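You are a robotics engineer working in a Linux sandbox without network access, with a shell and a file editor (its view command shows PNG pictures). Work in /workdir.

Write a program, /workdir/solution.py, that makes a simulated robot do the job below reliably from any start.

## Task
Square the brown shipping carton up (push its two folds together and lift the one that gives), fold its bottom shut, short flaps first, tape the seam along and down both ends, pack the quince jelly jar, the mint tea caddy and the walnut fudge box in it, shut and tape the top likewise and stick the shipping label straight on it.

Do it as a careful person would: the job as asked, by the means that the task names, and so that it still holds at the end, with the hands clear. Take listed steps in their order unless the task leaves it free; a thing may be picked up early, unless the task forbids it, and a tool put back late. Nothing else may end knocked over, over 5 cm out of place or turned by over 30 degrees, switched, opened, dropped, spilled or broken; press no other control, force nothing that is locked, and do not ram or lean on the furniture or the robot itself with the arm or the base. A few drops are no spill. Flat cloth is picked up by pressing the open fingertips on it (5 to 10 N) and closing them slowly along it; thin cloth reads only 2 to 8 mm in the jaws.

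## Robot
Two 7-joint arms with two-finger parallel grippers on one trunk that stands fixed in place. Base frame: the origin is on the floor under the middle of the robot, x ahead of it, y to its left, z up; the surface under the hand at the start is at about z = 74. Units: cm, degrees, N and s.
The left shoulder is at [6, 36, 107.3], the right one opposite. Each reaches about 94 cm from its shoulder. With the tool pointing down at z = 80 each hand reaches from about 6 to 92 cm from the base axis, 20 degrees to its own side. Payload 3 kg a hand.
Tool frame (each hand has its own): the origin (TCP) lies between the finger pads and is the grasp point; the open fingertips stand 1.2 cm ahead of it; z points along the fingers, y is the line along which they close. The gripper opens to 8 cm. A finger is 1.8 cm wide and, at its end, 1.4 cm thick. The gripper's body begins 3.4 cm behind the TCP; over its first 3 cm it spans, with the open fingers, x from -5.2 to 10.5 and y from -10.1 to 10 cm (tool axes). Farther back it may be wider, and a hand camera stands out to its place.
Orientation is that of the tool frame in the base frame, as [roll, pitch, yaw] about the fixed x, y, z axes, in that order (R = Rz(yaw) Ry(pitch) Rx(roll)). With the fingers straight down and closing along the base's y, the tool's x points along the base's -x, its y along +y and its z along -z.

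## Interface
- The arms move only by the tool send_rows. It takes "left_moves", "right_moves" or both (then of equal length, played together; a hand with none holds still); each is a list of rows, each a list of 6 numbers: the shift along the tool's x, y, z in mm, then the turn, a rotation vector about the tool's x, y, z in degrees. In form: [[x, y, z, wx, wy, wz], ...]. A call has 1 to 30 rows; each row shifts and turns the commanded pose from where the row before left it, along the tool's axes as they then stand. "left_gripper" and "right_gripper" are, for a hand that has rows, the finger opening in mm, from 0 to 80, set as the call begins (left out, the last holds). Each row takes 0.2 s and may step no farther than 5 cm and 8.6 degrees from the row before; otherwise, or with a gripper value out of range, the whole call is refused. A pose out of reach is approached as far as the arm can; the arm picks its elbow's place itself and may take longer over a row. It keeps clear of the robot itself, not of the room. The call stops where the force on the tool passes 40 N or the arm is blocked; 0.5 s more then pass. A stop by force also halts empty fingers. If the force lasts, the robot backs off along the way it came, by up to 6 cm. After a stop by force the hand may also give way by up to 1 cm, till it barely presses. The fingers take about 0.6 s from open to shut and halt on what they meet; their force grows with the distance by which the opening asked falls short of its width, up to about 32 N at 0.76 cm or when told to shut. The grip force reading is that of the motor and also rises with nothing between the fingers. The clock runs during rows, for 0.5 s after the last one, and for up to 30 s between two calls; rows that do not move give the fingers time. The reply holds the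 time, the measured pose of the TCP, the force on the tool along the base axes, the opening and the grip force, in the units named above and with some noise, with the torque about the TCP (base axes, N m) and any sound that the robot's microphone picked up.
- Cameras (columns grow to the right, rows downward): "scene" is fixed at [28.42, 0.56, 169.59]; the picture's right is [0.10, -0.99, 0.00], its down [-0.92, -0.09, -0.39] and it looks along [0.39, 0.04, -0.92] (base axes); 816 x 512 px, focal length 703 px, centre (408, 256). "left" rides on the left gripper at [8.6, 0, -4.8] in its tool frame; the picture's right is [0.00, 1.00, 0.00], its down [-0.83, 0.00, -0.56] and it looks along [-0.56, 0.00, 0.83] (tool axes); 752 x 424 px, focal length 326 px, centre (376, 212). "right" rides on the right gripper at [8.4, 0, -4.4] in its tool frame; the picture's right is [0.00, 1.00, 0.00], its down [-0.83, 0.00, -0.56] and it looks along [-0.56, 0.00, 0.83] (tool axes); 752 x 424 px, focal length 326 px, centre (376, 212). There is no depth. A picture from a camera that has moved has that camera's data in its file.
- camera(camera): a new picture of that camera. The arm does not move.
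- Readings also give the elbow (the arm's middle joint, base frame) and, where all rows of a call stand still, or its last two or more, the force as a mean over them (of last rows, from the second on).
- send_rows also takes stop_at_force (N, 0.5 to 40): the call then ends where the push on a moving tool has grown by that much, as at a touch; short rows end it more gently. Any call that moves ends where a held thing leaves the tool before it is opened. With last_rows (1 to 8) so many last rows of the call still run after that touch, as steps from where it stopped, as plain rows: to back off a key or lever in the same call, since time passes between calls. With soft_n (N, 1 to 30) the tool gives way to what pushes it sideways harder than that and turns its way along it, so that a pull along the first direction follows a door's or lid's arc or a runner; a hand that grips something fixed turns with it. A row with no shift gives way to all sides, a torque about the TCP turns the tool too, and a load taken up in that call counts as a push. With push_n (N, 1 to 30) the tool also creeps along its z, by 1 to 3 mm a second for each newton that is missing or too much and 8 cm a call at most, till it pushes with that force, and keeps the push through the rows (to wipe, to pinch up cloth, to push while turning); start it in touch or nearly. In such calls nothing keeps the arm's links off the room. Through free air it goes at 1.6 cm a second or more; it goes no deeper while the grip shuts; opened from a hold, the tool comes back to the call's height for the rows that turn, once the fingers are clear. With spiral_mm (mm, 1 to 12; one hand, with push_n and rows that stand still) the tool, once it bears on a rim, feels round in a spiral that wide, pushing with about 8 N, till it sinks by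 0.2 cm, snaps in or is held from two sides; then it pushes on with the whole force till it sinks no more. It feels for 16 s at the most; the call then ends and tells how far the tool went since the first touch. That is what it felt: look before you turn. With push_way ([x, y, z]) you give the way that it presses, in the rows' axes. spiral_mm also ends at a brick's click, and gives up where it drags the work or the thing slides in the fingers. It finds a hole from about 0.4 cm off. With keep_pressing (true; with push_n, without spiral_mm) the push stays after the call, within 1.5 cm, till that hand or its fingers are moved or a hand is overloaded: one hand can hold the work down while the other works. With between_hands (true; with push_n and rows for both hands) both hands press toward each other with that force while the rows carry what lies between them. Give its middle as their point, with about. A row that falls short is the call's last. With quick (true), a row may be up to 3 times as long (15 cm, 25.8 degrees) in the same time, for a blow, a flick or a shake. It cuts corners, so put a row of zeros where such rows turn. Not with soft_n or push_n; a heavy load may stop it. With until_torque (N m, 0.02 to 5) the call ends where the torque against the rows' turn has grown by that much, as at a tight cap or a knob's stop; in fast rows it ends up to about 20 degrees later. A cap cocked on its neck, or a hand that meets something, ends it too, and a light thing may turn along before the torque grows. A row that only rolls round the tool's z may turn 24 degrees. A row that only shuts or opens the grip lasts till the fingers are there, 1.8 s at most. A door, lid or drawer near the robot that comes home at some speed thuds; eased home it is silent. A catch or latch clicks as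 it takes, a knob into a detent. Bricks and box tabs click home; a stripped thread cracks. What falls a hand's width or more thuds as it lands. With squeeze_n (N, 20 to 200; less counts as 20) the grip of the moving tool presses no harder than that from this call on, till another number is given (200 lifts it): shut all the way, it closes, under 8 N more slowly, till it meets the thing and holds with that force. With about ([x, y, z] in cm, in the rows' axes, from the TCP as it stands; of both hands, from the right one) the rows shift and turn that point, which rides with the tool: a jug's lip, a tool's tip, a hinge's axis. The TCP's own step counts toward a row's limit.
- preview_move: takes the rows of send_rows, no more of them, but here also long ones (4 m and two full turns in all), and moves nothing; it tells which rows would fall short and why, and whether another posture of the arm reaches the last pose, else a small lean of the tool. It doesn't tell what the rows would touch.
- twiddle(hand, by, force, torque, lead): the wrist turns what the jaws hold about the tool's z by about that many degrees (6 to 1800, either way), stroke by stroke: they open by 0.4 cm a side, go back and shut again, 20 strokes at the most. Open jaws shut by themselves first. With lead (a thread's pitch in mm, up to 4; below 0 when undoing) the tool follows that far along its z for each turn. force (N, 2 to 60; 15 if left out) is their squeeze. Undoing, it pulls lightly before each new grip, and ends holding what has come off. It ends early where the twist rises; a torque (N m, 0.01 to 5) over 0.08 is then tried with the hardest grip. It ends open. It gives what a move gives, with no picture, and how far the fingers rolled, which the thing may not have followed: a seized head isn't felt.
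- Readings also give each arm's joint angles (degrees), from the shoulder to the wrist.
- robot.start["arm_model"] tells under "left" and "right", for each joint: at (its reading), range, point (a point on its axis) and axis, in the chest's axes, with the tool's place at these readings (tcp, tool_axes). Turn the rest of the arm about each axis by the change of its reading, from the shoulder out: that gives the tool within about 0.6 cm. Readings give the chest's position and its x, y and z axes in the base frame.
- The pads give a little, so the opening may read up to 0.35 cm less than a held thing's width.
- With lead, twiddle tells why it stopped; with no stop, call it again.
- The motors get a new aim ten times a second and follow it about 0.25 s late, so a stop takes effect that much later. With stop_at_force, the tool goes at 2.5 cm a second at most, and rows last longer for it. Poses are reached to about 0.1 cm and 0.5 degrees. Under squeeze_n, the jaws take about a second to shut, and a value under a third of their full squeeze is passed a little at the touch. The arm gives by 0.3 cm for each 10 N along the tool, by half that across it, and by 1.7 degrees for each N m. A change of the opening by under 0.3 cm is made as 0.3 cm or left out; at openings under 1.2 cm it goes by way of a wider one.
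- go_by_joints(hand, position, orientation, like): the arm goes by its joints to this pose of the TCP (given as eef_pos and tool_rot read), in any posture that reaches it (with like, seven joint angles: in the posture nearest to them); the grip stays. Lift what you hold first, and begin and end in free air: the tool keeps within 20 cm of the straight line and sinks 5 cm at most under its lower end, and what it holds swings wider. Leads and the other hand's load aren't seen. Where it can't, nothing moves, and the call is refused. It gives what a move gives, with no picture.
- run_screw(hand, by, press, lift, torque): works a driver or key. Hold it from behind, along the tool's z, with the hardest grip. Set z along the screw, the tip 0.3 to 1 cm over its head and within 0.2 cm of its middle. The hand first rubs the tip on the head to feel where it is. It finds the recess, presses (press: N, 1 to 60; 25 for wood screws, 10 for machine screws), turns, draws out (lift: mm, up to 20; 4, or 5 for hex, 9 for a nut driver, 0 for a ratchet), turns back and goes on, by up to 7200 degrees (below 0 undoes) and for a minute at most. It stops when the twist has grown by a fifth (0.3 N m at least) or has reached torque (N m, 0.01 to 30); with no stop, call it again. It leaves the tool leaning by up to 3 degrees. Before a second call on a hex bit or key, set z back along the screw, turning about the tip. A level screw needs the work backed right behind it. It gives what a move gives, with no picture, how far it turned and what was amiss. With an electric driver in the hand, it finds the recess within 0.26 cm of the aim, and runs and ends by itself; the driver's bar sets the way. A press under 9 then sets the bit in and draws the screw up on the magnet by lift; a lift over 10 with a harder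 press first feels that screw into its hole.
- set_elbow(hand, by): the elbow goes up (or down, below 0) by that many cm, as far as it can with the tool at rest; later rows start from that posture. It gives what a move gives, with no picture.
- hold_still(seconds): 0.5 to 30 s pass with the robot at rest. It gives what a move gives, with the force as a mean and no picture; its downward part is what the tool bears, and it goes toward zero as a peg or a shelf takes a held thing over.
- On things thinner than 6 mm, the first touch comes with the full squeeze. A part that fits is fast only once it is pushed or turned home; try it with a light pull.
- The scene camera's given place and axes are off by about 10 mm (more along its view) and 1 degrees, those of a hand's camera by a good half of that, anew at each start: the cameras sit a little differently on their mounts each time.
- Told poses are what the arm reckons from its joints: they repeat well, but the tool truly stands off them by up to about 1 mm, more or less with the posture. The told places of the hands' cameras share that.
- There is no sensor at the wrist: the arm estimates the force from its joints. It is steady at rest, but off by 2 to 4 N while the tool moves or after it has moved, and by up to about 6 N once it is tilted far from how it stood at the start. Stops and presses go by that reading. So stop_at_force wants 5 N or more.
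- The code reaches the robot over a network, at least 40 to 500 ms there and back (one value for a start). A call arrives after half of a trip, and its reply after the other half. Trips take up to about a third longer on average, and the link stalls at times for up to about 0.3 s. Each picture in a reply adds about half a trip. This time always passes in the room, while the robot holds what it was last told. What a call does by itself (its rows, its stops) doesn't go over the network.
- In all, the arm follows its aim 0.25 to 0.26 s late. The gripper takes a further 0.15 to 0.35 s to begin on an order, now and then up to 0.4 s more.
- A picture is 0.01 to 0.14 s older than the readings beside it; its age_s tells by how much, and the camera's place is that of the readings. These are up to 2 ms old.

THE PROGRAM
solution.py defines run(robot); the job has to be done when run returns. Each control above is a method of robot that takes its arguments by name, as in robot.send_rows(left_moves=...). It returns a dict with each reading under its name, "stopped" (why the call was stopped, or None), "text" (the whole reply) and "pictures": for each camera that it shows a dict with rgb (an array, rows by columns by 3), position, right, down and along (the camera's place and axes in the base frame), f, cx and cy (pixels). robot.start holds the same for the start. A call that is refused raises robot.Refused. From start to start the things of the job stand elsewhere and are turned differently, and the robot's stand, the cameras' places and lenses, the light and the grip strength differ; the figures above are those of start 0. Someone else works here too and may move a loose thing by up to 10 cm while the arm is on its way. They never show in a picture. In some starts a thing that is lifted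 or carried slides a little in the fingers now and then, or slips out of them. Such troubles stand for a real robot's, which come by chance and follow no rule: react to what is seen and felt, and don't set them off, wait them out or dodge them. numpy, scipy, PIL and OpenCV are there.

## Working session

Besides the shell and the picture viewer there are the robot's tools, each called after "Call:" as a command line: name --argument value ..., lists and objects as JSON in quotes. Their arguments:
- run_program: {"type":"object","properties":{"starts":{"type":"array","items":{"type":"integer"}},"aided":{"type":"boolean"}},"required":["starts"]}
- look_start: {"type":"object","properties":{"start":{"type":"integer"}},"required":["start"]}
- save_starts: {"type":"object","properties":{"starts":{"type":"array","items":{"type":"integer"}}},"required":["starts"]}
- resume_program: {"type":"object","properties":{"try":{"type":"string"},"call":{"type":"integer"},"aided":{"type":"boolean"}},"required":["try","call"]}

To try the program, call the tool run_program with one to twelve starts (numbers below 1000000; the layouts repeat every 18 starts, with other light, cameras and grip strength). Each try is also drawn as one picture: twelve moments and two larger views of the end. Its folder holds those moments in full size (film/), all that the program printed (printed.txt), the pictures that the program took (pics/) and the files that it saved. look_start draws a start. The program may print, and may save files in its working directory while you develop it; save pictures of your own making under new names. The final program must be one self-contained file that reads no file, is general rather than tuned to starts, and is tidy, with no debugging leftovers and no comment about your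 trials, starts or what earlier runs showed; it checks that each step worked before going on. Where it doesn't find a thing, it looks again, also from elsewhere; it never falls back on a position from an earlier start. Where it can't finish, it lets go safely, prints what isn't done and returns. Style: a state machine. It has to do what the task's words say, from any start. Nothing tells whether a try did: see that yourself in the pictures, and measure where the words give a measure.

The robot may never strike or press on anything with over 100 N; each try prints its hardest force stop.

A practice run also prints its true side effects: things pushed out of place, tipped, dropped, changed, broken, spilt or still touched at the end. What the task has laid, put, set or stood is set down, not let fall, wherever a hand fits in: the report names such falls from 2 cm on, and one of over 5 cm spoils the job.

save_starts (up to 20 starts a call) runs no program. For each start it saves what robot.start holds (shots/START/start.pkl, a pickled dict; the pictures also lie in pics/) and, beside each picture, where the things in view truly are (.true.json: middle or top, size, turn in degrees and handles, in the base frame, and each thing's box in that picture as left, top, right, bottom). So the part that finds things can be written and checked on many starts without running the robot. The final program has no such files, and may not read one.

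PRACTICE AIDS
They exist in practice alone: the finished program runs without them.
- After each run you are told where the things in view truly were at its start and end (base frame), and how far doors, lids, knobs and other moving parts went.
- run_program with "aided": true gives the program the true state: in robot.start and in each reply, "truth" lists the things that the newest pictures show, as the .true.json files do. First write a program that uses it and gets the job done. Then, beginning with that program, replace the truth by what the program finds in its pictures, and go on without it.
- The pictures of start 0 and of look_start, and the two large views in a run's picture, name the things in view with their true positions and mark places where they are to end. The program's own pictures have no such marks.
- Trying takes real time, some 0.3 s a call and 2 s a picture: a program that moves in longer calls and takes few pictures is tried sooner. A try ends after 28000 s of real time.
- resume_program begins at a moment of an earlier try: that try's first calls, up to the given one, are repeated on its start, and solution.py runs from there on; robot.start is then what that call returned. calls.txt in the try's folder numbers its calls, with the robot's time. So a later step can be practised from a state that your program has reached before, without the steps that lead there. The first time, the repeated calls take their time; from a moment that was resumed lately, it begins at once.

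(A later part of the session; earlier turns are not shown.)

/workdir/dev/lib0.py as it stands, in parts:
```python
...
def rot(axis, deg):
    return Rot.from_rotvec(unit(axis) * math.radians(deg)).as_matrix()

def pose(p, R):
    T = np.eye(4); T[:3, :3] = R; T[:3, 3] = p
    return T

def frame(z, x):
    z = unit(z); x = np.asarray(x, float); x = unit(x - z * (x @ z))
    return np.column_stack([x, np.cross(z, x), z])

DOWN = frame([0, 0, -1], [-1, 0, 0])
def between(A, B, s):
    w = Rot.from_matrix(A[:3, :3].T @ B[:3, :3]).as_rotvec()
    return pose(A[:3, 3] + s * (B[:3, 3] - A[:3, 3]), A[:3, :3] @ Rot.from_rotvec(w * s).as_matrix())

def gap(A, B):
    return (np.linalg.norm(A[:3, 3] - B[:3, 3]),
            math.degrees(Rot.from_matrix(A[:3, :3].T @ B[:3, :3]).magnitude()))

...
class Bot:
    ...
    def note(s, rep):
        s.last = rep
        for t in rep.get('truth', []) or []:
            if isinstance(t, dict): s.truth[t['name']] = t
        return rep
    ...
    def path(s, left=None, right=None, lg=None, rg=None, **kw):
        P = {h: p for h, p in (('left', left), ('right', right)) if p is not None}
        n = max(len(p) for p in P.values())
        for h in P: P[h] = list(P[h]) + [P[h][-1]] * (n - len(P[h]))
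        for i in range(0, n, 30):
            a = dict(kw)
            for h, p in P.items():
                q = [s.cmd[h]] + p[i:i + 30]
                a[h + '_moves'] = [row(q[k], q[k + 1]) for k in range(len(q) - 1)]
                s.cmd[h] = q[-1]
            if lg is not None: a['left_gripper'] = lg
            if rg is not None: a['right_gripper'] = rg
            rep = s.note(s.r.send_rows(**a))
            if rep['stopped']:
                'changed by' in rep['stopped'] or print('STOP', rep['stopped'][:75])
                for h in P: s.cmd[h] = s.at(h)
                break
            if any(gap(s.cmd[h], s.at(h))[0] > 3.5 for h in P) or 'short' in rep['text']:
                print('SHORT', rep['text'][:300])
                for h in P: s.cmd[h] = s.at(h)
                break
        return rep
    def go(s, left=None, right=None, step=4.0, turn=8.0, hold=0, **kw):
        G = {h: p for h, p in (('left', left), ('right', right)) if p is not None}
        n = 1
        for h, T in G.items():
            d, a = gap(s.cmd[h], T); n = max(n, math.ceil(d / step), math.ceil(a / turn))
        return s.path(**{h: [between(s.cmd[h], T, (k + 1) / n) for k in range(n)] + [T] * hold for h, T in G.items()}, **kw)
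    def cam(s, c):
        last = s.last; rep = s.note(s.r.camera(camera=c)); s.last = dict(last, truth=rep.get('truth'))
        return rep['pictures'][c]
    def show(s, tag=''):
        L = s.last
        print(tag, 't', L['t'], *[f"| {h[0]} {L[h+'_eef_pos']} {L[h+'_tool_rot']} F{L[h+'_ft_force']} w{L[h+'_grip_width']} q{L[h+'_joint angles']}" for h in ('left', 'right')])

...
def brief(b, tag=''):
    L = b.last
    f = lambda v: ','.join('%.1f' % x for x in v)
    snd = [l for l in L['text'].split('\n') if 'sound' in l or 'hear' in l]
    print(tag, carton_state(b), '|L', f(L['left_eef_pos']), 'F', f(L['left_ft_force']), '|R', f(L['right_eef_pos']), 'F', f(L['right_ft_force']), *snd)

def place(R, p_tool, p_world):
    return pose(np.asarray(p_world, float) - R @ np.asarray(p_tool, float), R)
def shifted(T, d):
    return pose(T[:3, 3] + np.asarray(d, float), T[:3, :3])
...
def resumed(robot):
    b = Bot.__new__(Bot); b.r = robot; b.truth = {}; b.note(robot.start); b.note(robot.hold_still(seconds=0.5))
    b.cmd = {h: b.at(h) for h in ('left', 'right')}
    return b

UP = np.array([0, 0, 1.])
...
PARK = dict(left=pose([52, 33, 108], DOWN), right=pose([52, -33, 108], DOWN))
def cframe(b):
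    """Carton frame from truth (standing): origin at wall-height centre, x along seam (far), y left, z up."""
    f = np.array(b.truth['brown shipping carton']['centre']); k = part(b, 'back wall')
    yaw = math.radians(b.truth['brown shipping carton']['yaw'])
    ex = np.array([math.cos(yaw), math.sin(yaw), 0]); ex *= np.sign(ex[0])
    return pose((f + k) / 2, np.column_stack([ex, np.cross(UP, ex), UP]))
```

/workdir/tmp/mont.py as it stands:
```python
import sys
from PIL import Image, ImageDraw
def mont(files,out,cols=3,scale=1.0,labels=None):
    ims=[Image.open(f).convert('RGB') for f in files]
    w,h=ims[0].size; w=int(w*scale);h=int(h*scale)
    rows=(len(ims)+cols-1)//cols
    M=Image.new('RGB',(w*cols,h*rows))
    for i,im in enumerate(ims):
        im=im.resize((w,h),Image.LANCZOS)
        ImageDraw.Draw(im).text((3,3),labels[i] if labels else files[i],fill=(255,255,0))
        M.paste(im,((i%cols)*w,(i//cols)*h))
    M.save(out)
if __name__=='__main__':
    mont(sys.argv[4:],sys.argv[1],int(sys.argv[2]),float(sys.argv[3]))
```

```bash
cd /workdir; cat > dev/h3.py <<'E'
def run(robot):
    b = resumed(robot); b.cam('scene')
    C = cframe(b); print(C[:3, 3])
    def short(phi, r, back=0):
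        out = {}
        t = math.radians(phi)
        for h, s in (('left', -1), ('right', 1)):
            R = frame([0, 0, -1], [0.3 * s, -s, 0])
            k = -s * np.sign(R[0, 1])
            x = 11.15 - r * math.sin(t) + .2 * math.cos(t) + back; z = 4.7 + r * math.cos(t) + .2 * math.sin(t)
            out[h] = C @ place(R, [0, k * (5.4 if phi <= 90 else 4.0), 1.2], [s * x, 0, z])
        return out
    P = short(0, 6, 1.5)
    b.go(**{h: shifted(T, [0, 0, 10]) for h, T in P.items()}, lg=80, rg=80); b.show()
    b.go(**P, step=2); b.cam('scene'); brief(b, 'ready')
    for phi, r in ((0, 6), (10, 6), (25, 5.7), (45, 5.2), (65, 4.8), (85, 4.4), (105, 3.2), (120, 3.1), (135, 3)):
        b.go(**short(phi, r), step=.5, hold=3); b.cam('scene'); brief(b, 'phi %g' % phi)
    b.note(robot.hold_still(seconds=10)); brief(b, 'held')
    for phi, r in ((110, 3), (85, 4.4)):
        b.go(**short(phi, r), step=.5)
    b.go(**{h: shifted(b.cmd[h], [0, 0, 12]) for h in P}, step=2); b.go(**PARK); b.cam('scene'); brief(b, 'free')
E
cat dev/lib0.py dev/h3.py > solution.py
```

```text
(no output)
```

Call:
resume_program --try "runs/034_start0" --call 119 --aided true

```text
start 0: the program ran to its end; ended at 212 s after 29 calls; force stops 0; side effects: pc tools was pushed out of place; picture: runs/036_start0/film.png
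truly, at the start (base frame, cm): brown shipping carton middle [64.2, 11.5, 74.2], turned -90.0 degrees; quince jelly jar middle [81.8, 33.3, 78.7], turned 83.0 degrees; brown shipping carton inside top [59.7, 11.5, 81.8], turned -90.0 degrees; mint tea caddy middle [72.4, 34.5, 78.9], turned 83.0 degrees; walnut fudge box middle [62.9, 35.7, 77.2], turned 83.0 degrees; shipping label middle [70.7, -21.8, 82.7], turned -86.0 degrees; label feeder middle [73.3, -21.6, 78.9], turned -86.0 degrees; brown shipping carton back wall middle [64.2, -3.5, 75.1], turned to 178.0 degrees (shut 90.0, open 0.0); brown shipping carton back top flap middle [73.1, -3.5, 75.1], turned to 0.0 degrees (shut 90.0, open 0.0); red tape gun middle [63.2, -34.8, 78.1], turned 4.0 degrees; brown shipping carton back bottom flap middle [55.3, -3.5, 75.1], turned to 0.0 degrees (shut 90.0, open 0.0); mailing board middle [64.3, -29.5, 74.6], turned -86.0 degrees; brown shipping carton left bottom flap middle [55.7, 15.0, 74.8], turned to 0.0 degrees (shut 90.0, open 0.0); gift board middle [72.4, 34.5, 74.6], turned 83.0 degrees; brown shipping carton left wall middle [64.2, 15.0, 74.8], turned to 2.0 degrees (shut 90.0, open 0.0); brown shipping carton front bottom flap middle [55.3, 11.5, 74.2], turned to 0.0 degrees (shut 90.0, open 0.0)
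truly, at the end (base frame, cm): brown shipping carton middle [65.6, 9.5, 86.6], turned 177.0 degrees; quince jelly jar middle [81.8, 33.3, 78.7], turned 83.0 degrees; brown shipping carton inside top [65.1, 1.9, 91.1], turned 177.0 degrees; mint tea caddy middle [72.3, 34.5, 78.9], turned 83.0 degrees; walnut fudge box middle [62.9, 35.7, 77.2], turned 83.0 degrees; shipping label middle [69.8, -30.2, 82.7], turned -90.0 degrees; brown shipping carton front bottom flap middle [65.6, 9.5, 95.5], turned to 0.0 degrees (shut 90.0, open 0.0); brown shipping carton back bottom flap middle [64.3, -5.8, 95.5], turned to -0.3 degrees (shut 90.0, open 0.0); brown shipping carton right bottom flap middle [53.8, 2.6, 95.1], turned to 0.9 degrees (shut 90.0, open 0.0); red tape gun middle [61.4, -42.6, 78.1], turned 0.0 degrees; mailing board middle [62.9, -37.4, 74.6], turned -90.0 degrees; label feeder middle [72.4, -30.2, 78.9], turned -90.0 degrees; brown shipping carton back wall middle [64.3, -5.8, 86.6], turned to 91.7 degrees (shut 90.0, open 0.0); brown shipping carton right wall middle [53.8, 2.6, 86.6], turned to 88.3 degrees (shut 90.0, open 0.0); gift board middle [72.4, 34.5, 74.6], turned 83.0 degrees; brown shipping carton front top flap middle [65.6, 9.6, 77.8], turned to -1.3 degrees (shut 90.0, open 0.0)
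truly, parts that move: brown shipping carton back wall turns from 90 (shut) to 0 (open) degrees: 178 at the start, 91.7 to 178 on the way, 91.7 at the end; brown shipping carton back top flap turns from 90 (shut) to 0 (open) degrees: 0 at the start, -0.7 to 1.6 on the way, 1.6 at the end; brown shipping carton back bottom flap turns from 90 (shut) to 0 (open) degrees: 0 at the start, -0.3 to 0 on the way, -0.3 at the end; brown shipping carton left bottom flap turns from 90 (shut) to 0 (open) degrees: 0 at the start, 0 to 0 on the way, 0 at the end; brown shipping carton left wall turns from 90 (shut) to 0 (open) degrees: 2 at the start, 2 to 88.3 on the way, 88.3 at the end; brown shipping carton front bottom flap turns from 90 (shut) to 0 (open) degrees: 0 at the start, 0 to 0 on the way, 0 at the end; brown shipping carton right bottom flap turns from 90 (shut) to 0 (open) degrees: 0.1 at the start, 0.1 to 0.9 on the way, 0.9 at the end; brown shipping carton right wall turns from 90 (shut) to 0 (open) degrees: 88.3 at the start, 88.3 to 88.3 on the way, 88.3 at the end
eft_gripper_force: 0.2
left_joint angles: [40.4, 0.9, -4.0, 124.0, 0.1, 55.4, -33.8]
left_elbow: [13.01, 30.78, 138.81]
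righ
phi 45 C[65.5,10.5,86.6] y178 t90 W 88,91,88 B 0,0,0,0 T 0,0,-,0 |L 49.2,4.1,102.9 F -0.9,0.1,0.1 |R 76.6,-1.8,104.4 F 0.7,0.5,0.1
SHORT t: 188.7
left_eef_pos: [50.48, 3.22, 100.1]
left_tool_rot: [179.8, -0.2, 108.3]
left_ft_force: [-1.2, 1.4, -0.2]
left_wrist_torque: [-0.1, -0.05, 0.0]
left_grip_width: 7.99
left_gripper_force: 0.0
left_joint angles: [40.3, 5.3, -3.9, 122.7, 0.1, 52.0, -35.3]
left_elbow: [14.89, 29.21, 137.99]
right_
phi 65 C[65.5,10.5,86.6] y178 t90 W 88,91,88 B 0,0,0,0 T 0,0,-,0 |L 50.5,3.2,100.1 F -1.2,1.4,-0.2 |R 76.7,-0.1,101.4 F 1.0,1.9,0.9
STOP stopped in row 5 (left hand): the arm was blocked (hand on something outsid
phi 85 C[65.5,10.2,86.6] y178 t90 W 88,91,88 B 0,0,0,0 T -,0,-1,1 |L 51.1,2.9,99.8 F -0.1,1.2,0.2 |R 76.7,0.5,99.8 F 1.1,1.8,0.8
STOP stopped in row 3 (left hand): the arm was blocked (arm near the other arm);
phi 105 C[65.5,10.2,86.6] y178 t90 W 88,91,88 B 0,0,0,0 T -,0,-1,1 |L 51.2,2.9,99.5 F -0.1,1.4,-0.2 |R 76.7,0.6,99.5 F -1.8,2.7,0.8
SHORT t: 193.3
left_eef_pos: [51.29, 2.8, 98.74]
left_tool_rot: [178.8, 0.4, 107.7]
left_ft_force: [-0.5, -0.4, -0.6]
left_wrist_torque: [0.2, -0.07, 0.07]
left_grip_width: 7.99
left_gripper_force: 0.1
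left_joint angles: [40.1, 7.4, -3.7, 122.5, -0.4, 49.1, -35.7]
left_elbow: [15.7, 28.49, 137.61]
left ha
phi 120 C[65.5,10.2,86.6] y178 t90 W 88,91,88 B 0,0,0,0 T -,0,-1,1 |L 51.3,2.8,98.7 F -0.5,-0.4,-0.6 |R 76.7,0.9,98.6 F 0.3,0.3,1.8
STOP stopped in row 1 (left hand): the arm was blocked (arm near the other arm);
phi 135 C[65.5,10.2,86.6] y178 t90 W 88,91,88 B 0,0,0,0 T -,0,-1,1 |L 51.3,2.8,98.8 F -0.4,-0.4,-0.6 |R 76.7,0.9,98.5 F 0.7,-1.1,1.7
held C[65.5,10.2,86.6] y178 t90 W 88,91,88 B 0,0,0,0 T -,0,-1,1 |L 51.3,2.8,98.8 F -0.6,-0.3,-0.6 |R 76.7,0.9,98.5 F 0.6,-0.9,1.8
STOP stopped in row 1 (left hand): the arm was blocked (arm near the other arm);
STOP stopped in row 1 (left hand): the arm was blocked (arm near the other arm);
SHORT t: 208.2
left_eef_pos: [51.29, 2.8, 100.78]
left_tool_rot: [178.7, 0.4, 107.7]
left_ft_force: [0.0, 0.5, -0.4]
left_wrist_torque: [-0.06, -0.04, 0.01]
left_grip_width: 7.99
left_gripper_force: 0.0
left_joint angles: [40.0, 5.8, -3.6, 121.4, -0.5, 51.8, -35.6]
left_elbow: [15.12, 29.08, 137.9]
right_
free C[65.6,9.5,86.6] y177 t90 W 88,91,- B -,0,0,0 T -,-,-1,- |L 52.1,32.9,107.9 F -1.1,0.5,0.0 |R 52.0,-33.0,108.1 F 1.6,4.1,0.4
```

```bash
cd /workdir; grep -n -E "STOP|short|phi|ready|^ t " runs/036_start0/printed.txt | cut -c1-330 | head -20; ls runs/036_start0/pics; python3 tmp/mont.py tmp/m.png 2 0.6 $(ls runs/036_start0/pics/*scene.png | sed -n '2p;6p')
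```

```text
12: t 180.2 | l [47.71, 6.45, 108.43] [-179.9, -0.1, 115.5] F[-1.4, 0.5, 0.1] w7.99 q[39.9, -6.7, -4.5, 124.3, -0.5, 62.5, -28.8] | r [76.36, -4.32, 108.33] [179.5, 0.1, -97.8] F[2.8, 3.4, 1.4] w7.99 q[15.2, 59.5, 32.1, 27.3, -27.1, 97.1, -52.8]
23:ready C[65.5,10.5,86.6] y178 t90 W 88,91,88 B 0,0,0,0 T 0,0,-,0 |L 47.5,5.9,107.1 F -0.4,0.4,0.0 |R 76.4,-4.2,108.1 F 1.8,1.4,0.5
34:phi 0 C[65.5,10.5,86.6] y178 t90 W 88,91,88 B 0,0,0,0 T 0,0,-,0 |L 47.6,5.6,106.5 F -0.4,-0.6,1.0 |R 76.5,-4.0,107.7 F 2.8,2.3,-0.9
45:phi 10 C[65.5,10.5,86.6] y178 t90 W 88,91,88 B 0,0,0,0 T 0,0,-,0 |L 47.8,5.3,105.9 F -0.8,0.0,0.3 |R 76.5,-3.7,107.3 F 1.2,1.6,-0.3
56:phi 25 C[65.5,10.5,86.6] y178 t90 W 88,91,88 B 0,0,0,0 T 0,0,-,0 |L 48.2,4.9,105.0 F -0.1,0.9,-0.1 |R 76.6,-3.2,106.5 F 2.3,1.9,0.0
67:phi 45 C[65.5,10.5,86.6] y178 t90 W 88,91,88 B 0,0,0,0 T 0,0,-,0 |L 49.2,4.1,102.9 F -0.9,0.1,0.1 |R 76.6,-1.8,104.4 F 0.7,0.5,0.1
78:phi 65 C[65.5,10.5,86.6] y178 t90 W 88,91,88 B 0,0,0,0 T 0,0,-,0 |L 50.5,3.2,100.1 F -1.2,1.4,-0.2 |R 76.7,-0.1,101.4 F 1.0,1.9,0.9
79:STOP stopped in row 5 (left hand): the arm was blocked (hand on something outsid
80:phi 85 C[65.5,10.2,86.6] y178 t90 W 88,91,88 B 0,0,0,0 T -,0,-1,1 |L 51.1,2.9,99.8 F -0.1,1.2,0.2 |R 76.7,0.5,99.8 F 1.1,1.8,0.8
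81:STOP stopped in row 3 (left hand): the arm was blocked (arm near the other arm);
82:phi 105 C[65.5,10.2,86.6] y178 t90 W 88,91,88 B 0,0,0,0 T -,0,-1,1 |L 51.2,2.9,99.5 F -0.1,1.4,-0.2 |R 76.7,0.6,99.5 F -1.8,2.7,0.8
93:phi 120 C[65.5,10.2,86.6] y178 t90 W 88,91,88 B 0,0,0,0 T -,0,-1,1 |L 51.3,2.8,98.7 F -0.5,-0.4,-0.6 |R 76.7,0.9,98.6 F 0.3,0.3,1.8
94:STOP stopped in row 1 (left hand): the arm was blocked (arm near the other arm);
95:phi 135 C[65.5,10.2,86.6] y178 t90 W 88,91,88 B 0,0,0,0 T -,0,-1,1 |L 51.3,2.8,98.8 F -0.4,-0.4,-0.6 |R 76.7,0.9,98.5 F 0.7,-1.1,1.7
97:STOP stopped in row 1 (left hand): the arm was blocked (arm near the other arm);
98:STOP stopped in row 1 (left hand): the arm was blocked (arm near the other arm);
155_scene.json
155_scene.png
157_scene.json
157_scene.png
160_scene.json
160_scene.png
162_scene.json
162_scene.png
164_scene.json
164_scene.png
166_scene.json
166_scene.png
168_scene.json
168_scene.png
170_scene.json
170_scene.png
172_scene.json
172_scene.png
174_scene.json
174_scene.png
176_scene.json
176_scene.png
178_scene.json
178_scene.png
185_scene.json
185_scene.png
```

View /workdir/tmp/m.png

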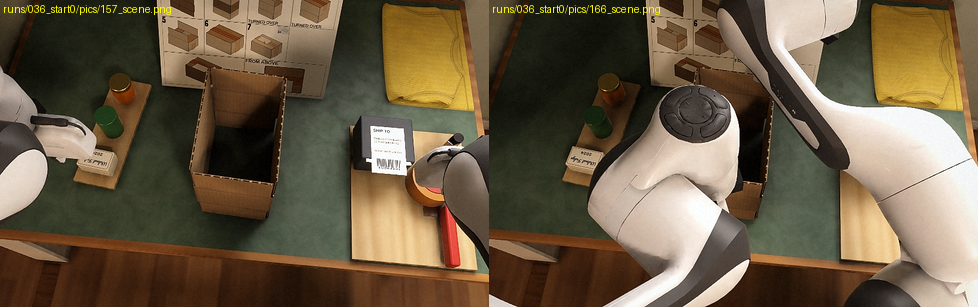

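```bash
cd /workdir; sed -i "s/print('SHORT', rep\['text'\]\[:300\])/print('SHORT', [l[:110] for l in rep['text'].split(chr(10)) if 'short' in l])/" dev/lib0.py; cat > dev/h4.py <<'E'
def short_pose(C, s, phi, r, lean=0, fx=4.7, up=0, yaw=17):
    t = math.radians(phi)
    R = rot([0, 1, 0], -lean * s) @ frame([0, 0, -1], [math.tan(math.radians(yaw)) * s, -s, 0])
    k = -s * np.sign(R[0, 1])
    x = 11.15 - r * math.sin(t); z = 4.7 + r * math.cos(t) + up
    return C @ place(R, [0, k * fx, 1.2], [s * x, 0, z])
def run(robot):
    b = resumed(robot); b.cam('scene')
    C = cframe(b); print(C[:3, 3])
    for h, s, lean in (('left', -1, 0), ('right', 1, 22)):
        P = lambda *a, **k: {h: short_pose(C, s, *a, lean=lean, **k)}
        b.go(**P(0, 12), lg=80 if h == 'left' else None, rg=80 if h == 'right' else None); b.go(**P(0, 8.6), step=1.5)
        b.go(**P(0, 6.5), step=.3, stop_at_force=5); b.cam('scene'); brief(b, 'touch')
        dz = b.cmd[h][2, 3] - P(0, 7.6)[h][2, 3]; print('dz', dz)
        for phi, r, fx, up in ((0, 7.35, 4.7, dz), (10, 7.35, 4.7, dz), (20, 7.35, 4.7, dz + .05), (35, 7.4, 4.7, dz + .1), (50, 6.5, 5.0, .3), (70, 5, 5.4, .2), (88, 3.6, 5.4, .2), (110, 3.2, 4, .2), (135, 3, 4, .2)):
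            b.go(**P(phi, r, fx=fx, up=up), step=.4, hold=3); b.cam('scene'); brief(b, 'phi %g' % phi)
        b.note(robot.hold_still(seconds=10)); brief(b, 'held')
        for phi, r in ((110, 3), (85, 3.4)):
            b.go(**P(phi, r), step=.5)
        b.go(**{h: shifted(b.cmd[h], [0, 0, 12])}, step=2); b.go(**PARK); b.cam('scene'); brief(b, 'free')
E
cat dev/lib0.py dev/h4.py > solution.py
```

```text
(no output)
```

Call:
resume_program --try "runs/034_start0" --call 119 --aided true

```text
start 0: the program ran to its end; ended at 262 s after 58 calls; force stops 0; side effects: pc tools was pushed out of place; picture: runs/037_start0/film.png
truly, at the start (base frame, cm): brown shipping carton middle [64.2, 11.5, 74.2], turned -90.0 degrees; quince jelly jar middle [81.8, 33.3, 78.7], turned 83.0 degrees; brown shipping carton inside top [59.7, 11.5, 81.8], turned -90.0 degrees; mint tea caddy middle [72.4, 34.5, 78.9], turned 83.0 degrees; walnut fudge box middle [62.9, 35.7, 77.2], turned 83.0 degrees; shipping label middle [70.7, -21.8, 82.7], turned -86.0 degrees; label feeder middle [73.3, -21.6, 78.9], turned -86.0 degrees; brown shipping carton back wall middle [64.2, -3.5, 75.1], turned to 178.0 degrees (shut 90.0, open 0.0); brown shipping carton back top flap middle [73.1, -3.5, 75.1], turned to 0.0 degrees (shut 90.0, open 0.0); red tape gun middle [63.2, -34.8, 78.1], turned 4.0 degrees; brown shipping carton back bottom flap middle [55.3, -3.5, 75.1], turned to 0.0 degrees (shut 90.0, open 0.0); mailing board middle [64.3, -29.5, 74.6], turned -86.0 degrees; brown shipping carton left bottom flap middle [55.7, 15.0, 74.8], turned to 0.0 degrees (shut 90.0, open 0.0); gift board middle [72.4, 34.5, 74.6], turned 83.0 degrees; brown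 shipping carton left wall middle [64.2, 15.0, 74.8], turned to 2.0 degrees (shut 90.0, open 0.0); brown shipping carton front bottom flap middle [55.3, 11.5, 74.2], turned to 0.0 degrees (shut 90.0, open 0.0)
truly, at the end (base frame, cm): brown shipping carton middle [65.2, 10.1, 86.6], turned 175.0 degrees; quince jelly jar middle [81.8, 33.3, 78.7], turned 83.0 degrees; brown shipping carton inside top [64.6, 2.4, 91.1], turned 175.0 degrees; mint tea caddy middle [72.3, 34.5, 78.9], turned 83.0 degrees; walnut fudge box middle [62.9, 35.7, 77.2], turned 83.0 degrees; shipping label middle [69.8, -30.2, 82.7], turned -90.0 degrees; brown shipping carton front bottom flap middle [65.2, 10.2, 95.5], turned to -1.5 degrees (shut 90.0, open 0.0); brown shipping carton back bottom flap middle [63.6, -5.3, 95.5], turned to -1.4 degrees (shut 90.0, open 0.0); red tape gun middle [61.4, -42.6, 78.1], turned 0.0 degrees; brown shipping carton right bottom flap middle [56.7, 3.0, 93.0], turned to 64.3 degrees (shut 90.0, open 0.0); mailing board middle [62.9, -37.4, 74.6], turned -90.0 degrees; label feeder middle [72.4, -30.2, 78.9], turned -90.0 degrees; brown shipping carton right wall middle [53.3, 3.3, 86.6], turned to 88.5 degrees (shut 90.0, open 0.0); brown shipping carton back wall middle [63.6, -5.2, 86.6], turned to 91.5 degrees (shut 90.0, open 0.0); gift board middle [72.4, 34.5, 74.6], turned 83.0 degrees; brown shipping carton left bottom flap middle [71.8, 1.9, 91.9], turned to 80.9 degrees (shut 90.0, open 0.0)
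truly, parts that move: brown shipping carton back wall turns from 90 (shut) to 0 (open) degrees: 178 at the start, 91.3 to 178 on the way, 91.5 at the end; brown shipping carton back top flap turns from 90 (shut) to 0 (open) degrees: 0 at the start, -0.7 to 2.3 on the way, 0.9 at the end; brown shipping carton back bottom flap turns from 90 (shut) to 0 (open) degrees: 0 at the start, -1.5 to 0 on the way, -1.4 at the end; brown shipping carton left bottom flap turns from 90 (shut) to 0 (open) degrees: 0 at the start, 0 to 134.9 on the way, 80.9 at the end; brown shipping carton left wall turns from 90 (shut) to 0 (open) degrees: 2 at the start, 2 to 88.7 on the way, 88.5 at the end; brown shipping carton front bottom flap turns from 90 (shut) to 0 (open) degrees: 0 at the start, -2.5 to 1.2 on the way, -1.5 at the end; brown shipping carton right bottom flap turns from 90 (shut) to 0 (open) degrees: 0.1 at the start, 0.1 to 108.7 on the way, 64.3 at the end; brown shipping carton right wall turns from 90 (shut) to 0 (open) degrees: 88.3 at the start, 87.2 to 88.7 on the way, 88.5 at the end
 |L 54.2,1.8,97.2 F 0.8,1.4,5.1 |R 52.4,-33.3,107.8 F 0.4,1.9,1.5
phi 70 C[63.3,10.6,88.6] y178 t89 W 87,92,87 B 0,83,0,0 T 0,0,0,0 |L 53.4,1.7,94.5 F 1.0,0.6,3.4 |R 52.4,-33.3,107.8 F 0.2,1.8,1.4
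phi 88 C[62.4,10.6,89.1] y178 t89 W 87,92,87 B 0,92,1,0 T 0,0,0,0 |L 52.4,1.7,93.5 F -1.3,1.0,14.7 |R 52.4,-33.4,107.8 F 0.3,1.8,1.7
phi 110 C[62.9,10.6,86.6] y172 t90 W 87,92,87 B 0,98,0,-1 T 0,0,1,0 |L 53.1,2.2,91.6 F 0.2,1.5,2.0 |R 52.4,-33.3,107.8 F 0.1,0.7,0.9
phi 135 C[62.2,10.6,86.6] y172 t90 W 87,92,87 B 0,108,0,-1 T 0,0,0,0 |L 52.2,2.1,90.5 F -1.1,0.3,2.9 |R 52.4,-33.3,107.8 F 0.1,0.8,0.8
held C[62.2,10.6,86.6] y172 t90 W 87,92,87 B 0,108,0,-1 T 0,0,0,0 |L 52.2,2.1,90.5 F -1.3,0.1,2.8 |R 52.4,-33.3,107.8 F 0.0,1.0,0.7
free C[62.3,10.5,86.6] y173 t90 W 87,92,- B -,64,0,-1 T -,-,0,- |L 52.0,33.0,108.0 F -0.8,-1.0,0.0 |R 52.0,-33.1,108.1 F 2.2,2.7,0.7
touch C[62.3,10.5,86.6] y173 t90 W -,92,87 B 0,64,0,-1 T 0,-,0,0 |L 52.0,33.0,108.0 F -0.8,0.6,-0.3 |R 80.0,3.6,100.6 F -0.3,4.4,1.1
dz -1.1000000000000085
phi 0 C[62.3,10.5,86.6] y173 t90 W -,92,87 B 0,64,0,-1 T 0,-,0,0 |L 52.0,33.0,108.0 F -0.7,0.6,-0.2 |R 80.0,3.6,100.4 F -0.2,4.1,1.7
phi 10 C[62.3,10.5,86.6] y173 t90 W -,92,87 B 0,64,0,-1 T 0,-,0,0 |L 52.0,33.0,108.0 F -0.7,0.6,-0.2 |R 78.8,3.7,100.3 F 1.0,2.1,0.8
phi 20 C[61.9,10.5,86.6] y173 t90 W -,92,87 B 3,64,0,-1 T 0,-,0,0 |L 52.0,33.0,108.0 F -0.6,0.7,-0.4 |R 77.5,3.7,100.1 F 1.5,4.7,3.6
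phi 35 C[61.9,10.4,86.6] y173 t90 W 87,92,87 B 18,64,0,-1 T -,-,0,1 |L 52.0,33.0,108.0 F -0.7,1.1,-0.4 |R 75.8,3.8,99.6 F 3.0,4.1,7.6
phi 50 C[61.9,10.4,86.6] y173 t90 W 87,92,87 B 25,64,0,-1 T -,0,0,1 |L 52.0,33.0,108.0 F -0.7,1.1,-0.5 |R 75.2,3.9,99.0 F 1.5,2.2,6.4
phi 70 C[62.2,10.1,86.8] y177 t90 W 88,91,88 B 39,64,0,-1 T -,0,1,0 |L 52.0,33.0,108.0 F -0.3,1.1,-0.7 |R 75.9,3.9,96.6 F 0.9,2.0,7.9
phi 88 C[63.5,10.1,87.8] y177 t90 W 88,91,88 B 75,64,0,-1 T 0,-,2,0 |L 52.0,33.0,108.0 F -0.4,1.0,-0.4 |R 77.0,4.0,95.2 F -0.8,1.9,11.4
phi 110 C[63.1,9.8,87.5] y177 t90 W 88,91,88 B 115,64,-2,-1 T -,0,0,2 |L 52.0,33.0,108.0 F -0.4,1.3,-0.7 |R 76.4,3.7,93.6 F 1.3,6.1,12.7
phi 135 C[64.0,9.7,88.1] y177 t90 W 88,91,88 B 123,64,-2,-1 T -,0,0,2 |L 52.0,33.0,108.0 F -0.6,1.3,-0.8 |R 77.4,3.6,93.3 F 0.7,4.4,23.1
held C[64.6,9.7,88.5] y177 t90 W 88,91,88 B 134,64,-1,-1 T -,0,0,1 |L 52.0,33.0,108.0 F -0.6,1.1,-0.9 |R 77.3,3.5,92.5 F -0.1,4.6,11.3
free C[65.2,10.1,86.6] y175 t90 W 88,91,- B 80,64,-1,-1 T -,-,-,- |L 52.0,33.0,108.0 F -1.1,0.8,-0.1 |R 52.0,-33.0,107.9 F 1.2,2.7,0.7
```

```bash
cd /workdir; head -16 $(ls -d runs/* | tail -1)/printed.txt | cut -c1-170
```

```text
[65.1  2.8 86.6]
touch C[65.5,10.5,86.6] y178 t90 W 88,91,88 B 0,0,0,0 T -,0,0,0 |L 49.4,2.0,100.1 F -0.1,-1.7,1.8 |R 52.4,-33.4,107.8 F -0.6,1.2,1.4
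dz -0.01999999999999602
phi 0 C[65.5,10.5,86.6] y178 t90 W 88,91,88 B 0,0,0,0 T -,0,0,0 |L 49.4,2.0,100.0 F -0.8,-0.9,4.9 |R 52.4,-33.3,107.8 F -0.6,1.3,1.2
phi 10 C[65.8,10.4,86.6] y178 t90 W 88,91,88 B 0,8,0,0 T -,0,0,0 |L 50.6,1.9,99.9 F -2.1,-0.7,3.5 |R 52.4,-33.3,107.8 F -0.5,2.0,1.5
phi 20 C[66.3,10.4,86.6] y178 t90 W 87,92,87 B 0,15,0,0 T -,0,0,0 |L 51.9,1.9,99.8 F -3.5,0.6,5.7 |R 52.4,-33.3,107.8 F -0.5,1.9,1.5
phi 35 C[66.3,10.5,86.6] y178 t90 W 87,92,87 B 0,30,0,0 T -,0,0,0 |L 53.7,1.8,99.0 F -0.2,0.2,7.7 |R 52.4,-33.4,107.8 F 0.5,2.0,1.3
phi 50 C[65.1,10.6,87.6] y178 t90 W 87,92,87 B 0,55,0,0 T -,0,0,0 |L 54.2,1.8,97.2 F 0.8,1.4,5.1 |R 52.4,-33.3,107.8 F 0.4,1.9,1.5
phi 70 C[63.3,10.6,88.6] y178 t89 W 87,92,87 B 0,83,0,0 T 0,0,0,0 |L 53.4,1.7,94.5 F 1.0,0.6,3.4 |R 52.4,-33.3,107.8 F 0.2,1.8,1.4
phi 88 C[62.4,10.6,89.1] y178 t89 W 87,92,87 B 0,92,1,0 T 0,0,0,0 |L 52.4,1.7,93.5 F -1.3,1.0,14.7 |R 52.4,-33.4,107.8 F 0.3,1.8,1.7
phi 110 C[62.9,10.6,86.6] y172 t90 W 87,92,87 B 0,98,0,-1 T 0,0,1,0 |L 53.1,2.2,91.6 F 0.2,1.5,2.0 |R 52.4,-33.3,107.8 F 0.1,0.7,0.9
phi 135 C[62.2,10.6,86.6] y172 t90 W 87,92,87 B 0,108,0,-1 T 0,0,0,0 |L 52.2,2.1,90.5 F -1.1,0.3,2.9 |R 52.4,-33.3,107.8 F 0.1,0.8,0.8
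held C[62.2,10.6,86.6] y172 t90 W 87,92,87 B 0,108,0,-1 T 0,0,0,0 |L 52.2,2.1,90.5 F -1.3,0.1,2.8 |R 52.4,-33.3,107.8 F 0.0,1.0,0.7
free C[62.3,10.5,86.6] y173 t90 W 87,92,- B -,64,0,-1 T -,-,0,- |L 52.0,33.0,108.0 F -0.8,-1.0,0.0 |R 52.0,-33.1,108.1 F 2.2,2.7,0.7
touch C[62.3,10.5,86.6] y173 t90 W -,92,87 B 0,64,0,-1 T 0,-,0,0 |L 52.0,33.0,108.0 F -0.8,0.6,-0.3 |R 80.0,3.6,100.6 F -0.3,4.4,1.1
dz -1.1000000000000085
```

```bash
cd /workdir; tail -1 runs/037_start0/calls.txt; cat > dev/h5.py <<'E'
def long_pose(C, phi, r, lean=33, back=0, x=0):
    out = {}; t = math.radians(phi)
    for h, s in (('left', 1), ('right', -1)):
        R = rot([1, 0, 0], -lean * s) @ frame([0, 0, -1], [0, s, 0])
        y = 7.65 - r * math.sin(t) + .2 * math.cos(t) + back; z = 5.1 + r * math.cos(t) + .2 * math.sin(t)
        out[h] = C @ place(R, [-0.9 if phi + lean < 90 else 0.9, 0, 1.2], [x, s * y, z])
    return out
def run(robot):
    b = resumed(robot); b.cam('scene')
    C = cframe(b); print(C[:3, 3])
    P = long_pose(C, 0, 6, back=2)
    b.go(**{h: shifted(T, [0, 0, 8]) for h, T in P.items()}, lg=80, rg=80); b.show()
    b.go(**P, step=2); b.cam('scene'); brief(b, 'ready')
    for phi, r in ((0, 6), (8, 6), (16, 6), (25, 5.7), (45, 5.2), (65, 4.4), (80, 3.8), (92, 3.4)):
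        b.go(**long_pose(C, phi, r), step=.4, hold=3); b.cam('scene'); brief(b, 'phi %g' % phi)
        if b.last['stopped']: break
    b.note(robot.hold_still(seconds=10)); brief(b, 'held')
    for phi, r in ((65, 4.4), (45, 5.2), (25, 5.7)):
        b.go(**long_pose(C, phi, r), step=.5)
    b.go(**{h: shifted(b.cmd[h], [0, 0, 8]) for h in P}, step=2); b.go(**PARK); b.cam('scene'); brief(b, 'free')
E
cat dev/lib0.py dev/h5.py > solution.py
```

```text
177 262.3 s camera
```

Call:
resume_program --try "runs/037_start0" --call 177 --aided true

```text
start 0: the program ran to its end; ended at 298 s after 22 calls; force stops 4, the hardest at 44 N; side effects: pc tools was pushed out of place; picture: runs/038_start0/film.png
truly, at the start (base frame, cm): brown shipping carton middle [64.2, 11.5, 74.2], turned -90.0 degrees; quince jelly jar middle [81.8, 33.3, 78.7], turned 83.0 degrees; brown shipping carton inside top [59.7, 11.5, 81.8], turned -90.0 degrees; mint tea caddy middle [72.4, 34.5, 78.9], turned 83.0 degrees; walnut fudge box middle [62.9, 35.7, 77.2], turned 83.0 degrees; shipping label middle [70.7, -21.8, 82.7], turned -86.0 degrees; label feeder middle [73.3, -21.6, 78.9], turned -86.0 degrees; brown shipping carton back wall middle [64.2, -3.5, 75.1], turned to 178.0 degrees (shut 90.0, open 0.0); brown shipping carton back top flap middle [73.1, -3.5, 75.1], turned to 0.0 degrees (shut 90.0, open 0.0); red tape gun middle [63.2, -34.8, 78.1], turned 4.0 degrees; brown shipping carton back bottom flap middle [55.3, -3.5, 75.1], turned to 0.0 degrees (shut 90.0, open 0.0); mailing board middle [64.3, -29.5, 74.6], turned -86.0 degrees; brown shipping carton left bottom flap middle [55.7, 15.0, 74.8], turned to 0.0 degrees (shut 90.0,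 open 0.0); gift board middle [72.4, 34.5, 74.6], turned 83.0 degrees; brown shipping carton left wall middle [64.2, 15.0, 74.8], turned to 2.0 degrees (shut 90.0, open 0.0); brown shipping carton front bottom flap middle [55.3, 11.5, 74.2], turned to 0.0 degrees (shut 90.0, open 0.0)
truly, at the end (base frame, cm): brown shipping carton middle [65.4, 10.3, 86.6], turned 175.0 degrees; quince jelly jar middle [81.8, 33.3, 78.7], turned 83.0 degrees; brown shipping carton inside top [64.8, 2.6, 91.1], turned 175.0 degrees; mint tea caddy middle [72.3, 34.5, 78.9], turned 83.0 degrees; walnut fudge box middle [62.9, 35.7, 77.2], turned 83.0 degrees; shipping label middle [69.8, -30.2, 82.7], turned -90.0 degrees; brown shipping carton front bottom flap middle [65.4, 10.2, 95.5], turned to 1.0 degrees (shut 90.0, open 0.0); brown shipping carton back bottom flap middle [64.1, -5.0, 95.5], turned to 1.0 degrees (shut 90.0, open 0.0); red tape gun middle [61.4, -42.6, 78.1], turned 0.0 degrees; brown shipping carton right bottom flap middle [57.0, 3.2, 93.0], turned to 64.8 degrees (shut 90.0, open 0.0); mailing board middle [62.9, -37.4, 74.6], turned -90.0 degrees; label feeder middle [72.4, -30.2, 78.9], turned -90.0 degrees; brown shipping carton right wall middle [53.6, 3.5, 86.6], turned to 89.7 degrees (shut 90.0, open 0.0); brown shipping carton back wall middle [64.1, -5.0, 86.6], turned to 90.3 degrees (shut 90.0, open 0.0); gift board middle [72.4, 34.5, 74.6], turned 83.0 degrees; brown shipping carton front top flap middle [65.4, 10.2, 77.8], turned to 1.1 degrees (shut 90.0, open 0.0)
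truly, parts that move: brown shipping carton back wall turns from 90 (shut) to 0 (open) degrees: 178 at the start, 90 to 178 on the way, 90.3 at the end; brown shipping carton back top flap turns from 90 (shut) to 0 (open) degrees: 0 at the start, -0.7 to 2.3 on the way, 0.6 at the end; brown shipping carton back bottom flap turns from 90 (shut) to 0 (open) degrees: 0 at the start, -1.5 to 6.7 on the way, 1 at the end; brown shipping carton left bottom flap turns from 90 (shut) to 0 (open) degrees: 0 at the start, 0 to 134.9 on the way, 80.8 at the end; brown shipping carton left wall turns from 90 (shut) to 0 (open) degrees: 2 at the start, 2 to 90 on the way, 89.7 at the end; brown shipping carton front bottom flap turns from 90 (shut) to 0 (open) degrees: 0 at the start, -2.5 to 6.4 on the way, 1 at the end; brown shipping carton right bottom flap turns from 90 (shut) to 0 (open) degrees: 0.1 at the start, 0.1 to 108.7 on the way, 64.8 at the end; brown shipping carton right wall turns from 90 (shut) to 0 (open) degrees: 88.3 at the start, 87.2 to 90 on the way, 89.7 at the end
[64.4   2.45 86.6 ]
 t 266.7 | l [65.37, 13.62, 106.18] [180.0, 32.8, 84.8] F[-0.8, 2.0, -0.7] w7.99 q[28.6, 14.4, -17.3, 105.2, 41.9, 63.9, -103.2] | r [63.38, -8.73, 106.28] [-179.9, 33.1, -94.7] F[-1.1, 2.2, -0.3] w7.99 q[-12.9, 11.8, 34.3, 112.9, 32.3, 47.2, -85.4]
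ready C[65.2,10.1,86.6] y175 t90 W 88,91,88 B 80,64,-1,-1 T 0,-,0,0 |L 65.4,13.7,98.2 F -2.5,1.0,-0.3 |R 63.4,-8.8,98.3 F 1.3,1.0,1.7
phi 0 C[65.3,10.0,86.6] y175 t90 W 88,91,88 B 80,64,0,0 T -,0,0,0 |L 65.2,11.7,98.2 F -1.6,1.3,-0.7 |R 63.5,-6.8,98.3 F 0.6,0.6,0.7
phi 8 C[65.3,10.0,86.6] y175 t90 W 89,90,89 B 80,64,6,6 T -,0,0,0 |L 65.2,11.0,98.2 F -1.8,7.3,-0.3 |R 63.7,-6.2,98.2 F -2.4,-5.8,-0.5
phi 16 C[65.3,10.1,86.6] y175 t90 W 90,90,90 B 80,64,6,6 T 0,-,1,0 |L 65.3,11.0,98.1 F -1.1,21.8,1.0 |R 64.0,-6.1,98.2 F -2.4,-18.7,1.7
phi 25 C[65.3,10.2,86.6] y175 t90 W 90,90,90 B 80,64,6,6 T 0,-,1,0 |L 65.5,11.1,97.7 F 0.9,35.9,3.9 |R 64.3,-6.1,97.7 F -2.4,-32.2,4.8
STOP stopped in row 2 (right hand): the force on the tool passed its limit at 42
phi 45 C[65.3,10.1,86.6] y175 t90 W 89,90,89 B 80,64,6,6 T 0,-,1,0 |L 65.5,11.2,97.5 F -2.0,4.6,-1.2 |R 64.5,-6.3,97.5 F 0.3,-0.1,-0.2
held C[65.3,10.1,86.6] y175 t90 W 89,90,89 B 80,64,6,6 T 0,-,1,0 |L 65.5,11.2,97.6 F -2.3,4.2,-0.9 |R 64.5,-6.3,97.5 F 0.7,0.3,-0.2
STOP stopped in row 6 (right hand): the force on the tool passed its limit at 44
STOP stopped in row 6 (right hand): the force on the tool passed its limit at 44
STOP stopped in row 5 (right hand): the force on the tool passed its limit at 40
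free C[65.4,10.3,86.6] y175 t90 W 89,90,- B -,64,1,1 T -,-,1,- |L 51.9,33.0,108.1 F -0.8,0.0,-0.4 |R 51.9,-32.9,108.0 F 1.0,2.6,-0.3
```

```bash
cd /workdir; cat > dev/lib1.py <<'E'

def zrot(deg): return rot(UP, deg)
def frame_at(p, yaw): return pose(p, zrot(yaw))
def yaw_of(C): return math.degrees(math.atan2(C[1, 0], C[0, 0]))
def see(b, want):
    """Carton frame: origin at wall-height centre, x along the seam nearest to `want` degrees."""
    b.cam('scene'); T = {t['name'][22:]: t for t in b.last['truth'] if t['name'].startswith('brown shipping carton')}
    yaw = T['inside']['yaw']; yaw += 180 * round((want - yaw) / 180)
    w = [np.array(T[n]['centre']) for n in ('', 'back wall') if n in T]
    p = (w[0] + w[1]) / 2 if len(w) == 2 else np.r_[T['inside']['top'][:2], w[0][2]]
    return frame_at(p, yaw)

def turn_carton(b, C, goal):
    """Pinch the long flap on the +y side and carry the carton along the table."""
    grip = pose([0, 7.65, 5.1 + 7.6 - 1.6], DOWN)
    b.go(left=shifted(C @ grip, [0, 0, 7]), lg=45); b.go(left=C @ grip, step=1.5)
    b.go(left=C @ grip, hold=5, lg=0); print('pinch', b.last['left_grip_width'], b.last['left_ft_force'])
    n = max(1, math.ceil(gap(C, goal)[1] / 4), math.ceil(gap(C, goal)[0] / .8))
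    b.path(left=[between(C, goal, (k + 1) / n) @ grip for k in range(n)]); brief(b, 'turned')
    b.go(left=goal @ grip, hold=4, lg=30); b.go(left=shifted(goal @ grip, [0, 0, 8]), step=2); b.go(left=PARK['left'])

def short_pose(C, phi, r, lean=20, back=0):
    out = {}; t = math.radians(phi)
    for h, s in (('left', 1), ('right', -1)):
        R = rot([0, 1, 0], lean * s) @ frame([0, 0, -1], [0, 1, 0])
        k = -s * np.sign(R[0, 1])
        x = 11.15 - r * math.sin(t) + .2 * math.cos(t) + back; z = 4.7 + r * math.cos(t) + .2 * math.sin(t)
        out[h] = C @ place(R, [0, k * (5.4 if phi + lean <= 90 else 4.0), 1.2], [s * x, 0, z])
    return out
def fold_short(b, C, over=135):
    P = short_pose(C, 0, 6, back=2)
    b.go(**{h: shifted(T, [0, 0, 9]) for h, T in P.items()}, lg=80, rg=80); b.go(**P, step=2)
    for phi, r in ((0, 6), (25, 5.5), (45, 4.8), (65, 4.2), (85, 3.6), (110, 3.3), (over, 3.2), (over + 8, 3.2)):
        b.go(**short_pose(C, phi, r), step=.4); b.cam('scene'); brief(b, 'short %g' % phi)
    b.note(b.r.hold_still(seconds=12))
    for phi, r in ((110, 3.2), (80, 3.4)): b.go(**short_pose(C, phi, r), step=.5)
    b.go(**{h: shifted(b.cmd[h], [0, 4 if h == 'left' else -4, 12]) for h in P}, step=2); b.go(**PARK)

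def long_pose(C, phi, r, lean=33, back=0, x=0):
    out = {}; t = math.radians(phi)
    for h, s in (('left', 1), ('right', -1)):
        R = rot([1, 0, 0], -lean * s) @ frame([0, 0, -1], [0, s, 0])
        y = 7.65 - r * math.sin(t) + .2 * math.cos(t) + back; z = 5.1 + r * math.cos(t) + .2 * math.sin(t)
        out[h] = C @ place(R, [-0.9 if phi + lean < 90 else 0.9, 0, 1.2], [x, s * y, z])
    return out
def fold_long(b, C):
    P = long_pose(C, 0, 6, back=2)
    b.go(**{h: shifted(T, [0, 0, 8]) for h, T in P.items()}, lg=80, rg=80); b.go(**P, step=2)
    for phi, r in ((0, 6), (25, 5.7), (45, 5.2), (65, 4.4), (80, 3.8), (95, 3.4)):
        b.go(**long_pose(C, phi, r), step=.4); b.cam('scene'); brief(b, 'long %g' % phi)
        if b.last['stopped']: return
    b.note(b.r.hold_still(seconds=12)); brief(b, 'held')
    for phi, r in ((65, 4.4), (35, 5.4)): b.go(**long_pose(C, phi, r), step=.5)
    b.go(**{h: shifted(b.cmd[h], [0, 4 if h == 'left' else -4, 8]) for h in P}, step=2); b.go(**PARK)
E
cat > dev/h6.py <<'E'
def run(robot):
    b = resumed(robot)
    C = see(b, 0); turn_carton(b, C, frame_at([60, 3, C[2, 3]], 90))
    C = see(b, 90); print(C[:3, 3], yaw_of(C)); fold_short(b, C)
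    C = see(b, 90); brief(b, 'shorts'); turn_carton(b, C, frame_at([60, 3, C[2, 3]], 0))
    C = see(b, 0); print(C[:3, 3], yaw_of(C)); fold_long(b, C); b.cam('scene'); brief(b, 'longs')
E
cat dev/lib0.py dev/lib1.py dev/h6.py > solution.py
```

```text
(no output)
```

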